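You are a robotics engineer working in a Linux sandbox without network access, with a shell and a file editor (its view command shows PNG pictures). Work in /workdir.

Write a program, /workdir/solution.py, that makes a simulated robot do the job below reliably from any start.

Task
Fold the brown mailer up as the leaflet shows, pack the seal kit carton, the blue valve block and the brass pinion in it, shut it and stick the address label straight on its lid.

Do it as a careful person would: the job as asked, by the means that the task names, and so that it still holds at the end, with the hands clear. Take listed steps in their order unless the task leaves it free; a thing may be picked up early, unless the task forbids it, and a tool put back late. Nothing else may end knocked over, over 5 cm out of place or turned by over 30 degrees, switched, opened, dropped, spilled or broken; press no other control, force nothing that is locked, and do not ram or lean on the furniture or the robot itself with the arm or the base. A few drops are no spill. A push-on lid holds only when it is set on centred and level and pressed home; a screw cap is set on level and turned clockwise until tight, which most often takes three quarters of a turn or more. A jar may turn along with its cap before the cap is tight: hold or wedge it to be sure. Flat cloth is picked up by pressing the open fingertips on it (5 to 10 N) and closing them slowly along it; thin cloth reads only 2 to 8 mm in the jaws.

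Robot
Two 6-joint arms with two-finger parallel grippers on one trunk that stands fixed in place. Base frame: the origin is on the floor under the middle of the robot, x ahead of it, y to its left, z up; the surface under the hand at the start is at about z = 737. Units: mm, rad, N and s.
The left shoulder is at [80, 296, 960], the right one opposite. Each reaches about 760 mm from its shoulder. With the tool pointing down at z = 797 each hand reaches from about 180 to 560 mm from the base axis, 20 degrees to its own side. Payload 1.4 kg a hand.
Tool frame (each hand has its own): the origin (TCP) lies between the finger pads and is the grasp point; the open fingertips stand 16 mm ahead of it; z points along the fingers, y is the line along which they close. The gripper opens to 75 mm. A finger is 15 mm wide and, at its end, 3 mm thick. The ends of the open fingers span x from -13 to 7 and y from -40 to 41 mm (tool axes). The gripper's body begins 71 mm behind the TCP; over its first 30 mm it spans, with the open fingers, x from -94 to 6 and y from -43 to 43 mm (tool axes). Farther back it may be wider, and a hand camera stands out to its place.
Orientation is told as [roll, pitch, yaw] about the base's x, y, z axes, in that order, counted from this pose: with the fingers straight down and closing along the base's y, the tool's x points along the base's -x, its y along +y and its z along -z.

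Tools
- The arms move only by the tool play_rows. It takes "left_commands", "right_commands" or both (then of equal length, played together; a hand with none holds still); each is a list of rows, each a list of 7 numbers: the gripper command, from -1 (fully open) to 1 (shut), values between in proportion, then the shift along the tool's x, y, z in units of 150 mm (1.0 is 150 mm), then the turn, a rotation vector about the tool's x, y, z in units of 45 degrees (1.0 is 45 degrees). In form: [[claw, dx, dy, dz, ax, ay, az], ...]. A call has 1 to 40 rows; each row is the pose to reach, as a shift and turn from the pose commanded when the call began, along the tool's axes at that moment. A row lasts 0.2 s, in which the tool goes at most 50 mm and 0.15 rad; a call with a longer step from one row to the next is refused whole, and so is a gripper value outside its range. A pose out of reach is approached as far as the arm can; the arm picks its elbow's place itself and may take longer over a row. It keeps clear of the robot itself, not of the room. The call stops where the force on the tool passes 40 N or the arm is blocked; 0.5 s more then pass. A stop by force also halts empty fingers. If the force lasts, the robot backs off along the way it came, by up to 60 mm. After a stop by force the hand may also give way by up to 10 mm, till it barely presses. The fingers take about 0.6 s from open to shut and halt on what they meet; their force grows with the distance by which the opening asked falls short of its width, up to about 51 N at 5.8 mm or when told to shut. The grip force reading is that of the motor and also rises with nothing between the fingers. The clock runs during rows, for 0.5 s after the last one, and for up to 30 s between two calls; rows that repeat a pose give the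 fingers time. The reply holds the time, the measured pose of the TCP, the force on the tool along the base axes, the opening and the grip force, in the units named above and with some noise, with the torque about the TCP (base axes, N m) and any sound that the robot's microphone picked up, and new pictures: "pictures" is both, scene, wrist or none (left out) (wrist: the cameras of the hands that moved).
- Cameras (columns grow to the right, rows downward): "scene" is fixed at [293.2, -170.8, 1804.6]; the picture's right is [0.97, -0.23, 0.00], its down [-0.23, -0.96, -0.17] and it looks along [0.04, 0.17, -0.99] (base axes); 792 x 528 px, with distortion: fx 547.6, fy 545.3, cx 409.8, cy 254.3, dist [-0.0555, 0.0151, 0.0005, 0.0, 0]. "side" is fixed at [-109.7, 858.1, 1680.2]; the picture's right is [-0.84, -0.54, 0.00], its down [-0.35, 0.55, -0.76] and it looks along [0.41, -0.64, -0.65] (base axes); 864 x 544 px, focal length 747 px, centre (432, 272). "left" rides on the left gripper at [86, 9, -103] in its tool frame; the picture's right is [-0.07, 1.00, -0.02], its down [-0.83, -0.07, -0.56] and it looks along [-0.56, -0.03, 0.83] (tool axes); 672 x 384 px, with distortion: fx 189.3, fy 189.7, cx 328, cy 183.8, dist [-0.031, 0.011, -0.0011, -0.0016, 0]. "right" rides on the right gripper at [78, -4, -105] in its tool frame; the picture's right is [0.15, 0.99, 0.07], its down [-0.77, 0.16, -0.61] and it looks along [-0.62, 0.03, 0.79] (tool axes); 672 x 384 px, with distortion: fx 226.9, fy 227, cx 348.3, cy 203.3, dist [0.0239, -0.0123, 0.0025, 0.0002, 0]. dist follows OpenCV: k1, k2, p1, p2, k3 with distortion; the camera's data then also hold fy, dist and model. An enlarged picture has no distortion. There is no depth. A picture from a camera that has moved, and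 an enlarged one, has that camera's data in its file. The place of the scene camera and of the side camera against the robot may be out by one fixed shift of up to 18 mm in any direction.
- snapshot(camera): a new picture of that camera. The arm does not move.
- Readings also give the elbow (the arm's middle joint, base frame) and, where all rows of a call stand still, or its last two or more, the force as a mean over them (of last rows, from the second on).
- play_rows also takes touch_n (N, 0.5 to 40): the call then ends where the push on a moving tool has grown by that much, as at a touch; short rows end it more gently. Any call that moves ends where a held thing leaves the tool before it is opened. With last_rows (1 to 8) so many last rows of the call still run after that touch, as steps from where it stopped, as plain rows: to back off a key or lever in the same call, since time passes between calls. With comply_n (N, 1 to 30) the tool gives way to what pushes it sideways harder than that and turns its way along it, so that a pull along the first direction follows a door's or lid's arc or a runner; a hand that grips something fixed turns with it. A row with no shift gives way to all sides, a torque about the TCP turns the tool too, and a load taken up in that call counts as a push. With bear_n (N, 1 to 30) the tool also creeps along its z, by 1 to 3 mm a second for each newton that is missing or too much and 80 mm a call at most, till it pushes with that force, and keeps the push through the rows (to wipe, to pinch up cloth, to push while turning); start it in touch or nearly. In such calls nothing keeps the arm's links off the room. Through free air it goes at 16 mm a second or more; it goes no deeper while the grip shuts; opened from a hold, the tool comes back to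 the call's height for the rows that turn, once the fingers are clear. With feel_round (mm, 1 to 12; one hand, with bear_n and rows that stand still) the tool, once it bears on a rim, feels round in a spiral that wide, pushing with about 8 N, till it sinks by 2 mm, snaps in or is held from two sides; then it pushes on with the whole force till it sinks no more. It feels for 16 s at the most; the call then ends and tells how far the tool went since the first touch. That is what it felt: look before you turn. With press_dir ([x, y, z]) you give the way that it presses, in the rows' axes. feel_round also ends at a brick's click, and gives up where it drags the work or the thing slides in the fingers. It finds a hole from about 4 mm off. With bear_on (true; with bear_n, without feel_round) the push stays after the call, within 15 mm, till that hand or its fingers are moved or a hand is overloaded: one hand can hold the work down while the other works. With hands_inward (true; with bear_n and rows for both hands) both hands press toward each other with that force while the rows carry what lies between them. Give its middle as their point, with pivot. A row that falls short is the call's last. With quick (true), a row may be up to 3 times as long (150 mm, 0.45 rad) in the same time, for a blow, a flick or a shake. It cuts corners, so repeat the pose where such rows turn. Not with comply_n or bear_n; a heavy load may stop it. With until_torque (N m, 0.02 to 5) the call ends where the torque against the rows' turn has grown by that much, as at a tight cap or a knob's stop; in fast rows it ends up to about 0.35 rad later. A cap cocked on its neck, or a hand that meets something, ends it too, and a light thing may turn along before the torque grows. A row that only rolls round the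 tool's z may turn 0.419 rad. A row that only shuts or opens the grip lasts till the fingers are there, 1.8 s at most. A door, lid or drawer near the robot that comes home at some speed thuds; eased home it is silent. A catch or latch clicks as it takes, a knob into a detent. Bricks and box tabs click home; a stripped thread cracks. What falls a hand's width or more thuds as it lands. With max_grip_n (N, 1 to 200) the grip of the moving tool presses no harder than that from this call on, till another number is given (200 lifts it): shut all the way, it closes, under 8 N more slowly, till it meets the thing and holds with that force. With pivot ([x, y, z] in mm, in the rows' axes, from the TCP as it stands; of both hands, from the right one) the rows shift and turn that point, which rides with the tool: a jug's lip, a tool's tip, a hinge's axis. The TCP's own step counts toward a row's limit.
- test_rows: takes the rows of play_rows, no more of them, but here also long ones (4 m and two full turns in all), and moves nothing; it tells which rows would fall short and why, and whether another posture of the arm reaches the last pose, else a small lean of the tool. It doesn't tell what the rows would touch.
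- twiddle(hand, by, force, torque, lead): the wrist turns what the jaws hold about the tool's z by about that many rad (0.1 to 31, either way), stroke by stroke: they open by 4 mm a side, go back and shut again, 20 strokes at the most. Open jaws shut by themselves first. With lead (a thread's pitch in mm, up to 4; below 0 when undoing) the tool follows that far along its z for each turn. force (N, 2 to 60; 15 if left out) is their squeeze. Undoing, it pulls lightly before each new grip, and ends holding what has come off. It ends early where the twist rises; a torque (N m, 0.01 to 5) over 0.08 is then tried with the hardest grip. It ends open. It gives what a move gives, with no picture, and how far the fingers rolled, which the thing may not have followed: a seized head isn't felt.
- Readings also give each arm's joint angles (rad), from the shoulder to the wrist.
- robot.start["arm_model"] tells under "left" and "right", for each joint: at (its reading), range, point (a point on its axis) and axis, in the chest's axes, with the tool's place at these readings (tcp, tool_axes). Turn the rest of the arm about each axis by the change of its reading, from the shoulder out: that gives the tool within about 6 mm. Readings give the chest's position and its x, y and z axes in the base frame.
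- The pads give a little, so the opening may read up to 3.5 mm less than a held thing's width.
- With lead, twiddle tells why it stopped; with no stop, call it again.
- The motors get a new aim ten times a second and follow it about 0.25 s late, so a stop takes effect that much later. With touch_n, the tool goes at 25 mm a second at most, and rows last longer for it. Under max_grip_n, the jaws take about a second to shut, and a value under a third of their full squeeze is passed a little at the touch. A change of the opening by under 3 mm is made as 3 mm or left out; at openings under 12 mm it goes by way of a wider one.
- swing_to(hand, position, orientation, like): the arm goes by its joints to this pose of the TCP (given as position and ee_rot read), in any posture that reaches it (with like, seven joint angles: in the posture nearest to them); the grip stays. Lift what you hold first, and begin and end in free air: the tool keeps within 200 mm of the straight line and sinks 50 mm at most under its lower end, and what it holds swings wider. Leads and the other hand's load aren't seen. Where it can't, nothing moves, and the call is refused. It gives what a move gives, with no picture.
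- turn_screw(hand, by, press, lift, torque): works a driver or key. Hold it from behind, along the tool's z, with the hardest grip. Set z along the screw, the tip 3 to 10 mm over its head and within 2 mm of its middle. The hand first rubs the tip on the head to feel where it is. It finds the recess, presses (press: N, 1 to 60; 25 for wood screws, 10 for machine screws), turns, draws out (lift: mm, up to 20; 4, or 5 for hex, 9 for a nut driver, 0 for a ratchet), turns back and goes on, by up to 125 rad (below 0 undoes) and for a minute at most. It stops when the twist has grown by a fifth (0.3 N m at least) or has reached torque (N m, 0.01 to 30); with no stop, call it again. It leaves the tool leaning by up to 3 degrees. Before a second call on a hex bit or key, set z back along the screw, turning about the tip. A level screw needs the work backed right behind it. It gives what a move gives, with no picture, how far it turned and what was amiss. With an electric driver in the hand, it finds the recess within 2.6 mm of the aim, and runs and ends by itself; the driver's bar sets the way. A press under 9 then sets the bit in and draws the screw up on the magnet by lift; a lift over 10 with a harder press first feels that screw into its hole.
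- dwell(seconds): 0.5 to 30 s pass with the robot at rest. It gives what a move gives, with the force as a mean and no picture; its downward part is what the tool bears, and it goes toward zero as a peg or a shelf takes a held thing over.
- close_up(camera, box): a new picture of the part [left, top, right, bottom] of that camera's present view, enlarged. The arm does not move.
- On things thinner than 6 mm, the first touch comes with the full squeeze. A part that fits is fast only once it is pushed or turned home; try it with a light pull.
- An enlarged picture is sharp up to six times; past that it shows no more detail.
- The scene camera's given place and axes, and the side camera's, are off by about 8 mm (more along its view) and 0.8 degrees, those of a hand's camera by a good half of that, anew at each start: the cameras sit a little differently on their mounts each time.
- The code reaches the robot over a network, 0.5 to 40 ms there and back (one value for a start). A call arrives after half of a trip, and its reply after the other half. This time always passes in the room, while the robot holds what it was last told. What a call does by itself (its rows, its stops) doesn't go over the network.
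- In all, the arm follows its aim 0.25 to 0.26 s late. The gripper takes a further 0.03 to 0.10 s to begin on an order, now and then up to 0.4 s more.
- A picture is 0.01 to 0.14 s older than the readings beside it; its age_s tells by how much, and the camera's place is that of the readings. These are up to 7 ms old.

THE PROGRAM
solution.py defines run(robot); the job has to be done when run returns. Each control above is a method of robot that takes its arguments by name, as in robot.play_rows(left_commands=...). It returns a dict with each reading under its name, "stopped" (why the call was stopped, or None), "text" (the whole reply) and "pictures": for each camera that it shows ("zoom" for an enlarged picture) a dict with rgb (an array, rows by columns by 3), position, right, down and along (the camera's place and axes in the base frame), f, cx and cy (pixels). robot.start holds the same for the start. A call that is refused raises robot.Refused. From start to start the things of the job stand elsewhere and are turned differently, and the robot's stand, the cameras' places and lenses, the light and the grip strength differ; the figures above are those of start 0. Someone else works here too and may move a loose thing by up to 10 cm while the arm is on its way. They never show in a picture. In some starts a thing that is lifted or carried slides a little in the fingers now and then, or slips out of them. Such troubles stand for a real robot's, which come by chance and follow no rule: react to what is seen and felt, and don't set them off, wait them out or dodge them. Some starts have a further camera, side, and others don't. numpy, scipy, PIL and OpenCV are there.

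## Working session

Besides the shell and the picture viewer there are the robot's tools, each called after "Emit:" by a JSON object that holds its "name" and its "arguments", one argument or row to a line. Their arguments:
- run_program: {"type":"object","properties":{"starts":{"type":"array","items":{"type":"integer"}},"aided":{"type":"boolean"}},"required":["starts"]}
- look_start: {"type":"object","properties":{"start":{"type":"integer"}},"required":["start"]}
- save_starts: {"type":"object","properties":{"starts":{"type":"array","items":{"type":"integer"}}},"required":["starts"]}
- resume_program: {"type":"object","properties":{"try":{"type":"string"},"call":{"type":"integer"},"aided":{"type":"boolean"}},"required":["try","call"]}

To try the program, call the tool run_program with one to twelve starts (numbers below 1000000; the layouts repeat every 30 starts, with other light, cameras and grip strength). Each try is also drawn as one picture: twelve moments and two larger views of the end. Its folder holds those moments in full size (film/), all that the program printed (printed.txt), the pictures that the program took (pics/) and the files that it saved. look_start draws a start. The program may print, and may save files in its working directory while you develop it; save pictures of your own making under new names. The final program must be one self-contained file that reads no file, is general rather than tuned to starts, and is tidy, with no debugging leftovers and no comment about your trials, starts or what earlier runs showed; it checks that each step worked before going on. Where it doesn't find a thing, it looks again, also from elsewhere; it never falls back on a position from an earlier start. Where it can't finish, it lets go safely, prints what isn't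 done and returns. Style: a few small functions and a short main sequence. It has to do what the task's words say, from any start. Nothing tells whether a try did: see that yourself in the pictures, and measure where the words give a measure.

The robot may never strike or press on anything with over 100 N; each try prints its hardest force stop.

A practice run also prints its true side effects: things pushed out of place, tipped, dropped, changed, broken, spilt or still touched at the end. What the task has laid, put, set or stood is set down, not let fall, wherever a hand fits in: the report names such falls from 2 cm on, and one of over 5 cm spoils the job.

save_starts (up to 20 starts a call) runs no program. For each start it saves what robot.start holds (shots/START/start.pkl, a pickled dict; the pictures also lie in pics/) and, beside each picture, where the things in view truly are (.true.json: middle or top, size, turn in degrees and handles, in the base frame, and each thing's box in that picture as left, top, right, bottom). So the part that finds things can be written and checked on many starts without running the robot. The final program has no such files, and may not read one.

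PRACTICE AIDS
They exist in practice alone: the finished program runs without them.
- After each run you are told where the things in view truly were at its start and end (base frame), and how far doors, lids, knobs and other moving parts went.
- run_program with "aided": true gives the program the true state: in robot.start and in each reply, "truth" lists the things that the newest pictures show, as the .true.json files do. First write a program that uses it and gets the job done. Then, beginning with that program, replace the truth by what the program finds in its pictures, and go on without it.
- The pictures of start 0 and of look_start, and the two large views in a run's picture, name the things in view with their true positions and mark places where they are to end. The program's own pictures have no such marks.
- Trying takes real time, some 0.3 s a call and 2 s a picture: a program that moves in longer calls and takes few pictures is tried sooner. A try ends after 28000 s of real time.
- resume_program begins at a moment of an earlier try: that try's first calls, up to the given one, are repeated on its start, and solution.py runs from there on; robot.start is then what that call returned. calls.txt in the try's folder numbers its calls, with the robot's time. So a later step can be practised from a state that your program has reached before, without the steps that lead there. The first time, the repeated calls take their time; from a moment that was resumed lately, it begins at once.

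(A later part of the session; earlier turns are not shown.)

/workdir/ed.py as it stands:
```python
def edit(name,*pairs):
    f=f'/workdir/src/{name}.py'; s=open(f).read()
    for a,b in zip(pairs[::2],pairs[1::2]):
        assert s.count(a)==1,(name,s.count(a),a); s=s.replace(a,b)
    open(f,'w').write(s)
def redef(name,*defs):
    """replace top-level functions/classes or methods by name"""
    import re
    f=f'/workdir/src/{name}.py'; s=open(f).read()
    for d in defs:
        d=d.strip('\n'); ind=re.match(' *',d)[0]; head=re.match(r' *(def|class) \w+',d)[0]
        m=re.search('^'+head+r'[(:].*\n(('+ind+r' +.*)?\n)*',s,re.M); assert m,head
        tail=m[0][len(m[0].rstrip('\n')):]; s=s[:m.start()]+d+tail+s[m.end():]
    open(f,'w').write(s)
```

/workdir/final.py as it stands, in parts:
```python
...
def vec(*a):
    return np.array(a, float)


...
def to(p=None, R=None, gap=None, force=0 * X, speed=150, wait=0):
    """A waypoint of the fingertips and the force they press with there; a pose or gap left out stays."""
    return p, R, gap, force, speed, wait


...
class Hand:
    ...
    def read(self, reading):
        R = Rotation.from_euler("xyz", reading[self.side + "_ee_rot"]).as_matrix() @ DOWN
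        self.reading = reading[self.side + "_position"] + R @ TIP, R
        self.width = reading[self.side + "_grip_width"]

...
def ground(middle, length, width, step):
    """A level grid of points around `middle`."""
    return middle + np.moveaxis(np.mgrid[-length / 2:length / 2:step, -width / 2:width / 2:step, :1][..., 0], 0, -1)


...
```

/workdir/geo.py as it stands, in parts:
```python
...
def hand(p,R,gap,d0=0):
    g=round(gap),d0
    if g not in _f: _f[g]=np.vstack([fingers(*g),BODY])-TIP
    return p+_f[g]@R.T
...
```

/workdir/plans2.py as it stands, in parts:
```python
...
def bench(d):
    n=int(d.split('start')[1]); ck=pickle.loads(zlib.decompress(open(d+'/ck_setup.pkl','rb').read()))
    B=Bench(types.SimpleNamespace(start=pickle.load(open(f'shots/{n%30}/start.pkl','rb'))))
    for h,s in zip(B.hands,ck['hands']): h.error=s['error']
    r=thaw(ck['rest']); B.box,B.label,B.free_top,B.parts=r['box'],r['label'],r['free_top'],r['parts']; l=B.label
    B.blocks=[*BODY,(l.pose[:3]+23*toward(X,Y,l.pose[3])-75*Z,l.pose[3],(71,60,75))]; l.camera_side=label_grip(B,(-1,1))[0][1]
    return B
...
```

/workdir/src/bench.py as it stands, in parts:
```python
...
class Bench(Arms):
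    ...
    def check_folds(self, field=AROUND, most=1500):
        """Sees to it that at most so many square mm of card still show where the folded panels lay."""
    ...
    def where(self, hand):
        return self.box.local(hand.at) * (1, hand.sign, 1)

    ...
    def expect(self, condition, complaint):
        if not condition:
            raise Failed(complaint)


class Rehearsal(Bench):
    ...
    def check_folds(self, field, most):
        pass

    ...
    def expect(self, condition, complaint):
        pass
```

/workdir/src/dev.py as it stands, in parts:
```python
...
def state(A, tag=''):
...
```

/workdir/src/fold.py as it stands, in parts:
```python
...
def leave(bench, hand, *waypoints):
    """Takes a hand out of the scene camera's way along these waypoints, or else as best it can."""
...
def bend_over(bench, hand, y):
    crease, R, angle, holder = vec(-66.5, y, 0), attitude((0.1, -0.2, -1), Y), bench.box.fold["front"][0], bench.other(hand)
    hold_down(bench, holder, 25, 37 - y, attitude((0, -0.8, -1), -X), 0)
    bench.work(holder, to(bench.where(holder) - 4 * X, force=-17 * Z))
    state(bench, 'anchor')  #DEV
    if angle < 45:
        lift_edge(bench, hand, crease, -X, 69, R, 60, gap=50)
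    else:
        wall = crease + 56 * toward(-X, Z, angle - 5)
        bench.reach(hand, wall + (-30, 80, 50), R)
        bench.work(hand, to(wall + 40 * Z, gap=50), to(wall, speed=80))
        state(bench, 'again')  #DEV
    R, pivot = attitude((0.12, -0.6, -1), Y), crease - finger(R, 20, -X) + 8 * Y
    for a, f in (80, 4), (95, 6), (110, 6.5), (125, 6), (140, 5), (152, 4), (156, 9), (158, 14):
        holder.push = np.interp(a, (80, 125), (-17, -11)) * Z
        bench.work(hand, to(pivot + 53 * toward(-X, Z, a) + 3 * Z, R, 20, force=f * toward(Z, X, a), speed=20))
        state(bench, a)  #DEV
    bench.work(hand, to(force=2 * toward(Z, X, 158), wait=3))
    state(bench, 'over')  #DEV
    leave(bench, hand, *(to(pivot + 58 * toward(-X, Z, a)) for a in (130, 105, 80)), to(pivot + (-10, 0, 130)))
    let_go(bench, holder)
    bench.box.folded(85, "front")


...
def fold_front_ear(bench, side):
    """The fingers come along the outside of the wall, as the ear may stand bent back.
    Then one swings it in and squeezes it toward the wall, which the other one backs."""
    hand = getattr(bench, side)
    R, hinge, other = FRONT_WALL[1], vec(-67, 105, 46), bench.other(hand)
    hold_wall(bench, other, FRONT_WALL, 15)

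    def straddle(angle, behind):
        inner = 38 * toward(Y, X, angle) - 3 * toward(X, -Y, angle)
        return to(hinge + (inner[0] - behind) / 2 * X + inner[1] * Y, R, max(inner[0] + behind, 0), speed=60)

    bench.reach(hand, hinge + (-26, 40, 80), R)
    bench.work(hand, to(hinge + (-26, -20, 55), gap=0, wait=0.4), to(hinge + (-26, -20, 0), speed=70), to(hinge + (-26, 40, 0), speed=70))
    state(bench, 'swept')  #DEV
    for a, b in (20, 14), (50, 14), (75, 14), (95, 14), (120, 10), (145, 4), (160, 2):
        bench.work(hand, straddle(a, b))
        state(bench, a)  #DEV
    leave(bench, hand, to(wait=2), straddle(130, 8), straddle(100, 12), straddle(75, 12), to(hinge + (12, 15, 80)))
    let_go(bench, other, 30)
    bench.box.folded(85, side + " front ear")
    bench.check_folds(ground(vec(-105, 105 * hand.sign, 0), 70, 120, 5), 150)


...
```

```bash
cd /workdir && cp old/src_109/bench.py /tmp/b109.py && diff /tmp/b109.py src/bench.py; cp old/src_109/bench.py src/bench.py
python3 - <<'E'
exec(open('/workdir/ed.py').read())
edit('fold', '''        state(bench, a)  #DEV
    leave(bench, hand, to(wait=2), straddle(130, 8),''', '''        state(bench, a)  #DEV
    bench.expect(bench.where(hand)[1] < 89, "the ear is on the wrong side of the wall")
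    leave(bench, hand, to(wait=2), straddle(130, 8),''',
'''    bench.check_folds(ground(vec(-105, 105 * hand.sign, 0), 70, 120, 5), 150)
''', '')
s=open('exp/badear.py').read()
s=s.replace('''    bench.check_folds(ground(vec(-105, 105 * hand.sign, 0), 70, 120, 5), 150)
''','').replace('''    leave(bench, hand, to(wait=2)''','''    bench.expect(bench.where(hand)[1] < 89, "the ear is on the wrong side of the wall")
    leave(bench, hand, to(wait=2)''')
open('exp/badear.py','w').write(s)
E
grep -n "def fold_front_ear" -A22 src/fold.py; ./mk exp/badear.py from=112_start262:earL stop=carton
```

```text
5a6
> AROUND = ground(100 * X, 480, 520, 5)  # the table under the whole blank, in its axes
48,50c49,51
<     def check_folds(self):
<         """Sees to it that no card shows any more where the folded panels lay."""
<         view, points = self.locate(), self.box(ground(100 * X, 480, 520, 5).reshape(-1, 3))
---
>     def check_folds(self, field=AROUND, most=1500):
>         """Sees to it that at most so many square mm of card still show where the folded panels lay."""
>         view, points = self.locate(), self.box(field.reshape(-1, 3))
56c57
<         self.expect(25 * (brown[bare] > limit).sum() < 1500, "a flap has not stayed folded")
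---
>         self.expect(25 * (brown[bare] > limit).sum() <= most, "a flap has not stayed folded")
176a178,180
>         pass
> 
>     def check_folds(self, field, most):
125:def fold_front_ear(bench, side):
126-    """The fingers come along the outside of the wall, as the ear may stand bent back.
127-    Then one swings it in and squeezes it toward the wall, which the other one backs."""
128-    hand = getattr(bench, side)
129-    R, hinge, other = FRONT_WALL[1], vec(-67, 105, 46), bench.other(hand)
130-    hold_wall(bench, other, FRONT_WALL, 15)
131-
132-    def straddle(angle, behind):
133-        inner = 38 * toward(Y, X, angle) - 3 * toward(X, -Y, angle)
134-        return to(hinge + (inner[0] - behind) / 2 * X + inner[1] * Y, R, max(inner[0] + behind, 0), speed=60)
135-
136-    bench.reach(hand, hinge + (-26, 40, 80), R)
137-    bench.work(hand, to(hinge + (-26, -20, 55), gap=0, wait=0.4), to(hinge + (-26, -20, 0), speed=70), to(hinge + (-26, 40, 0), speed=70))
138-    state(bench, 'swept')  #DEV
139-    for a, b in (20, 14), (50, 14), (75, 14), (95, 14), (120, 10), (145, 4), (160, 2):
140-        bench.work(hand, straddle(a, b))
141-        state(bench, a)  #DEV
142-    bench.expect(bench.where(hand)[1] < 89, "the ear is on the wrong side of the wall")
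143-    leave(bench, hand, to(wait=2), straddle(130, 8), straddle(100, 12), straddle(75, 12), to(hinge + (12, 15, 80)))
144-    let_go(bench, other, 30)
145-    bench.box.folded(85, side + " front ear")
146-
147-
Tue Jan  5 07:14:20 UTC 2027
resume 112_start262 call 169
```

Emit:
{"name": "resume_program", "arguments": {
  "try": "112_start262",
  "call": 169,
  "aided": true
}}

```text
start 262: the program ran to its end; ended at 524 s after 149 calls; force stops 0; side effects: none; picture: runs/114_start262/film.png
truly, at the start (base frame, mm): brown mailer middle [347.0, -32.0, 747.0], turned -74.0 degrees; seal kit carton middle [377.0, 300.0, 754.0], turned 3.0 degrees; brown mailer inside top [351.0, -31.0, 749.0], turned -74.0 degrees; blue valve block middle [545.0, 286.0, 753.0], turned 140.0 degrees; brass pinion middle [531.0, 369.0, 754.0], turned -157.0 degrees; address label middle [533.0, -412.0, 821.0], turned -88.0 degrees; brown mailer front wall middle [248.0, -60.0, 747.0], turned to 0.0 degrees (shut 90.0, open 0.0); brown mailer right outer wall middle [386.0, -172.0, 747.0], turned to -0.0 degrees (shut 90.0, open 0.0); brown mailer right front ear middle [285.0, -190.0, 747.0], turned to -0.0 degrees (shut 90.0, open 0.0); brown mailer back wall middle [447.0, -5.0, 747.0], turned to -0.0 degrees (shut 90.0, open 0.0); brown mailer right wall top middle [397.0, -210.0, 747.0], turned to 0.0 degrees (shut 90.0, open 0.0); brown mailer right back ear middle [481.0, -135.0, 747.0], turned to 0.0 degrees (shut 90.0, open 0.0); brown mailer left front ear middle [213.0, 71.0, 747.0], turned to -0.0 degrees (shut 90.0, open 0.0); brown mailer left outer wall middle [308.0, 107.0, 747.0], turned to 0.0 degrees (shut 90.0, open 0.0); brown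 mailer right inner wall middle [407.0, -248.0, 747.0], turned to 0.0 degrees (shut 90.0, open 0.0); brown mailer left back ear middle [409.0, 125.0, 747.0], turned to 0.0 degrees (shut 90.0, open 0.0)
truly, at the end (base frame, mm): brown mailer middle [390.0, -15.0, 747.0], turned -95.0 degrees; seal kit carton middle [421.0, 405.0, 754.0], turned 16.0 degrees; brown mailer inside top [394.0, -16.0, 749.0], turned -95.0 degrees; blue valve block middle [545.0, 286.0, 753.0], turned 140.0 degrees; brass pinion middle [531.0, 369.0, 754.0], turned -157.0 degrees; address label middle [533.0, -412.0, 821.0], turned -88.0 degrees; brown mailer right lid wing middle [447.0, -146.0, 886.0], turned to 0.5 degrees (shut 90.0, open 0.0); brown mailer left lid wing middle [469.0, 103.0, 886.0], turned to 0.0 degrees (shut 90.0, open 0.0); brown mailer left wall top middle [400.0, 89.0, 821.0], turned to 82.7 degrees (shut 90.0, open 0.0); brown mailer right wall top middle [381.0, -120.0, 821.0], turned to 80.9 degrees (shut 90.0, open 0.0); brown mailer left front ear middle [363.0, 93.0, 783.0], turned to 89.6 degrees (shut 90.0, open 0.0); brown mailer right front ear middle [344.0, -117.0, 783.0], turned to 89.6 degrees (shut 90.0, open 0.0); brown mailer left outer wall middle [400.0, 93.0, 784.0], turned to 89.7 degrees (shut 90.0, open 0.0); brown mailer right outer wall middle [381.0, -124.0, 784.0], turned to 89.7 degrees (shut 90.0, open 0.0); brown mailer left inner wall middle [399.0, 86.0, 785.0], turned to 96.7 degrees (shut 90.0, open 0.0); brown mailer right inner wall middle [381.0, -116.0, 785.0], turned to 98.5 degrees (shut 90.0, open 0.0)
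truly, parts that move: brown mailer front wall turns from 90 (shut) to 0 (open) degrees: 0 at the start, 0 to 89.8 on the way, 89.1 at the end; brown mailer right outer wall turns from 90 (shut) to 0 (open) degrees: -0 at the start, -6.8 to 90.3 on the way, 89.7 at the end; brown mailer right front ear turns from 90 (shut) to 0 (open) degrees: -0 at the start, -21.6 to 158.3 on the way, 89.6 at the end; brown mailer back wall turns from 90 (shut) to 0 (open) degrees: -0 at the start, -0.2 to 89.1 on the way, 89.1 at the end; brown mailer right wall top turns from 90 (shut) to 0 (open) degrees: 0 at the start, -1.6 to 99.8 on the way, 80.9 at the end; brown mailer right back ear turns from 90 (shut) to 0 (open) degrees: 0 at the start, 0 to 156.7 on the way, 89.6 at the end; brown mailer left front ear turns from 90 (shut) to 0 (open) degrees: -0 at the start, -140 to 160 on the way, 89.6 at the end; brown mailer left outer wall turns from 90 (shut) to 0 (open) degrees: 0 at the start, -6.9 to 90.3 on the way, 89.7 at the end
```

```bash
cd /workdir && ./lg 114_start262 earL earR | cut -c1-200; grep -nE "^==|stray|RETRY|NOTE|EXC" runs/114_start262/log.txt | cut -c1-100 | tr '\n' ';'; ./mk; export OMP_NUM_THREADS=1; (python3 plans2.py 16 2 19 > /tmp/pa.txt 2>&1 &  python3 plans2.py 7 24 8 > /tmp/pb.txt 2>&1; wait); cat /tmp/pa.txt /tmp/pb.txt | cut -c1-250
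```

```text
#### 114_start262
== earL call 169
 loc k1 0.87 [371. 25. -9.] err [-0.9 -0.1 -0.8] F=88
[wall] 263 l=(-45,227,160 e 1,2,0 w20 F-0.3,0.5,0.3 N2) r=(-68,-63,46 e 1,3,0 w2 F-0.5,0.1,-15.4 N14) box=368,26,747,-9,0 FW=89 LFE=-22 RFE=-22
[swept] 267 l=(-85,144,47 e -8,1,-1 w0 F-0.8,0.1,0.1 N4) LFE=-35
[20] 268 l=(-71,144,46 e 2,-2,-0 w25 F0.1,-0.7,-0.6 N3)
[50] 269 l=(-61,138,46 e 1,-7,-0 w41 F0,-1.4,-1.0 N5) LFE=-40
[75] 270 l=(-61,129,46 e 5,-11,-0 w50 F0.6,-2.3,-2.4 N5) LFE=-59
[95] 271 l=(-64,115,46 e 9,-10,0 w53 F1.2,-2.3,-2.5 N5) LFE=-92
[120] 272 l=(-61,100,45 e 6,-11,1 w44 F0.8,-2.4,-1.9 N4) LFE=-137
[145] 273 l=(-69,97,44 e 12,-21,2 w28 F1.1,-4.3,-3.0 N6) LFE=-140
[160] 274 l=(-71,96,44 e 11,-26,2 w19 F1.4,-5.0,-4.1 N11) r=(-66,-63,45 e -1,3,1 w2 F-0.8,0.0,-15.2 N13) box=370,24,747,-11,0
RETRY Failed('the ear is on the wrong side of the wall') carry_out:1697 fold_front_ear:1890 bad_ear:1881
[exc] 274 

 loc k2 0.87 [373. 23. -10.] err [-0.6 -0.1 -0. ] F=88
[wall] 292 l=(-459,441,212 e -1,-0,3 w33 F-0.1,0.1,1.8 N2) r=(-66,-63,45 e -1,3,1 w2 F-0.6,-0.2,-14.7 N15) LFE=-75
[swept] 298 l=(-93,141,46 e 0,4,0 w0 F0.0,0.6,0.6 N5) LFE=-22
[20] 299 l=(-75,141,45 e 7,1,1 w24 F0.8,0.1,-0.4 N4) LFE=22
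[50] 300 l=(-68,134,46 e 8,-2,0 w42 F0.8,-0.2,-1.0 N5) LFE=52
[75] 301 l=(-63,122,46 e 7,-4,0 w50 F0.9,-0.4,-1.3 N4) LFE=78
[95] 302 l=(-61,110,46 e 6,-6,0 w50 F0.7,-0.9,-1.4 N7) LFE=98
[120] 303 l=(-57,96,45 e 3,-7,1 w44 F0.2,-1.4,-1.0 N6) LFE=121
[145] 304 l=(-55,81,46 e -2,-6,-0 w28 F-0.2,-1.0,-0.9 N4) LFE=143
[160] 305 l=(-59,75,46 e -1,-4,-0 w18 F0.0,-1.1,-0.9 N2) LFE=160
 loc k3 0.95 [374. 22. -11.] err [-0.7 0.4 -0.8] F=88 LFE=85
 stray 175
== earR call 203
1:== earL call 169;12:RETRY Failed('the ear is on the wrong side of the wall') carry_out:1697 fold_front_ear:1890 bad_e;26:  stray 175;28:== earR call 203;40:  stray 0;42:== bearR call 218;53:  stray 0;55:== bearL call 235;66:  stray 0;68:== rollL call 252;91:  stray 0;93:== rollR call 285;116:  stray 0;118:== carton call 318;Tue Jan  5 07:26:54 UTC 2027
16 L13 (360,220,20) 6a 1a (310,140,0) 7 7 (310,80,-5) 7 8 9c (430,40,5) 9 37 37 39 8 (450,20,15) 8 28
2 L19 (340,40,-20) 7b (340,20,-35) 8d (320,60,-5) 9 4 10 10 10c (430,20,0) 14 39 39 41 9 (450,0,10) 6 21
19 L13 (370,180,10) 9a 9c 9 9 (300,140,-5) 10 10 4c (410,20,0) 27 36 36 36 8 (430,20,15) 8 27
7 L8 (350,20,-25) 9b 8d (330,40,-5) 11 7 13 12 13c (420,-20,-5) 27 36 42 42 7 12 19
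24 L10 (340,80,-20) 5b 3d (320,80,-5) 5 6 6 6 6c (400,80,15) 8 (410,20,0) 36 36 39 8 13 33
8 L5 (390,180,10) 16a 16a 16 16 (320,140,0) 6 8 (330,140,-5) 2b (420,0,0) 24 25 25 25 8 8 25
```

```bash
cd /workdir && ./mkfinal && python3 -c "import ast;ast.parse(open('solution.py').read())" && wc -l solution.py && grep -nE "DEV|FINAL|log\(|state\(|keep\(|open\(|truth" solution.py; cp solution.py old/solution_115_final.py; rm -rf old/src_115; cp -r src old/src_115; diff old/solution_109_final.py solution.py
```

```text
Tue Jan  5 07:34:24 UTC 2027
1654 lines; longest 174
1654 solution.py
387:        return np.log(light[:, 4:-8] / light[:, 8:-4])
565:    shades = np.nan_to_num(np.log((rgb + 15) / (table + 15)), nan=-1) @ vec((0.3, 0.3, 0.3), (1, 0, -1), (-1, 2, -1)).T
1080d1079
<         bench.work(hand, to(force=hand.push + 3.5 * toward(Z, X, 48)))
1104c1103,1104
<     """One finger swings the ear in and squeezes it toward the wall, which the other finger backs."""
---
>     """The fingers come along the outside of the wall, as the ear may stand bent back.
>     Then one swings it in and squeezes it toward the wall, which the other one backs."""
1114c1114
<     bench.work(hand, to(gap=0), to(hinge + (-26, 40, 0), speed=70))
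---
>     bench.work(hand, to(hinge + (-26, -20, 55), gap=0, wait=0.4), to(hinge + (-26, -20, 0), speed=70), to(hinge + (-26, 40, 0), speed=70))
1116a1117
>     bench.expect(bench.where(hand)[1] < 89, "the ear is on the wrong side of the wall")
```

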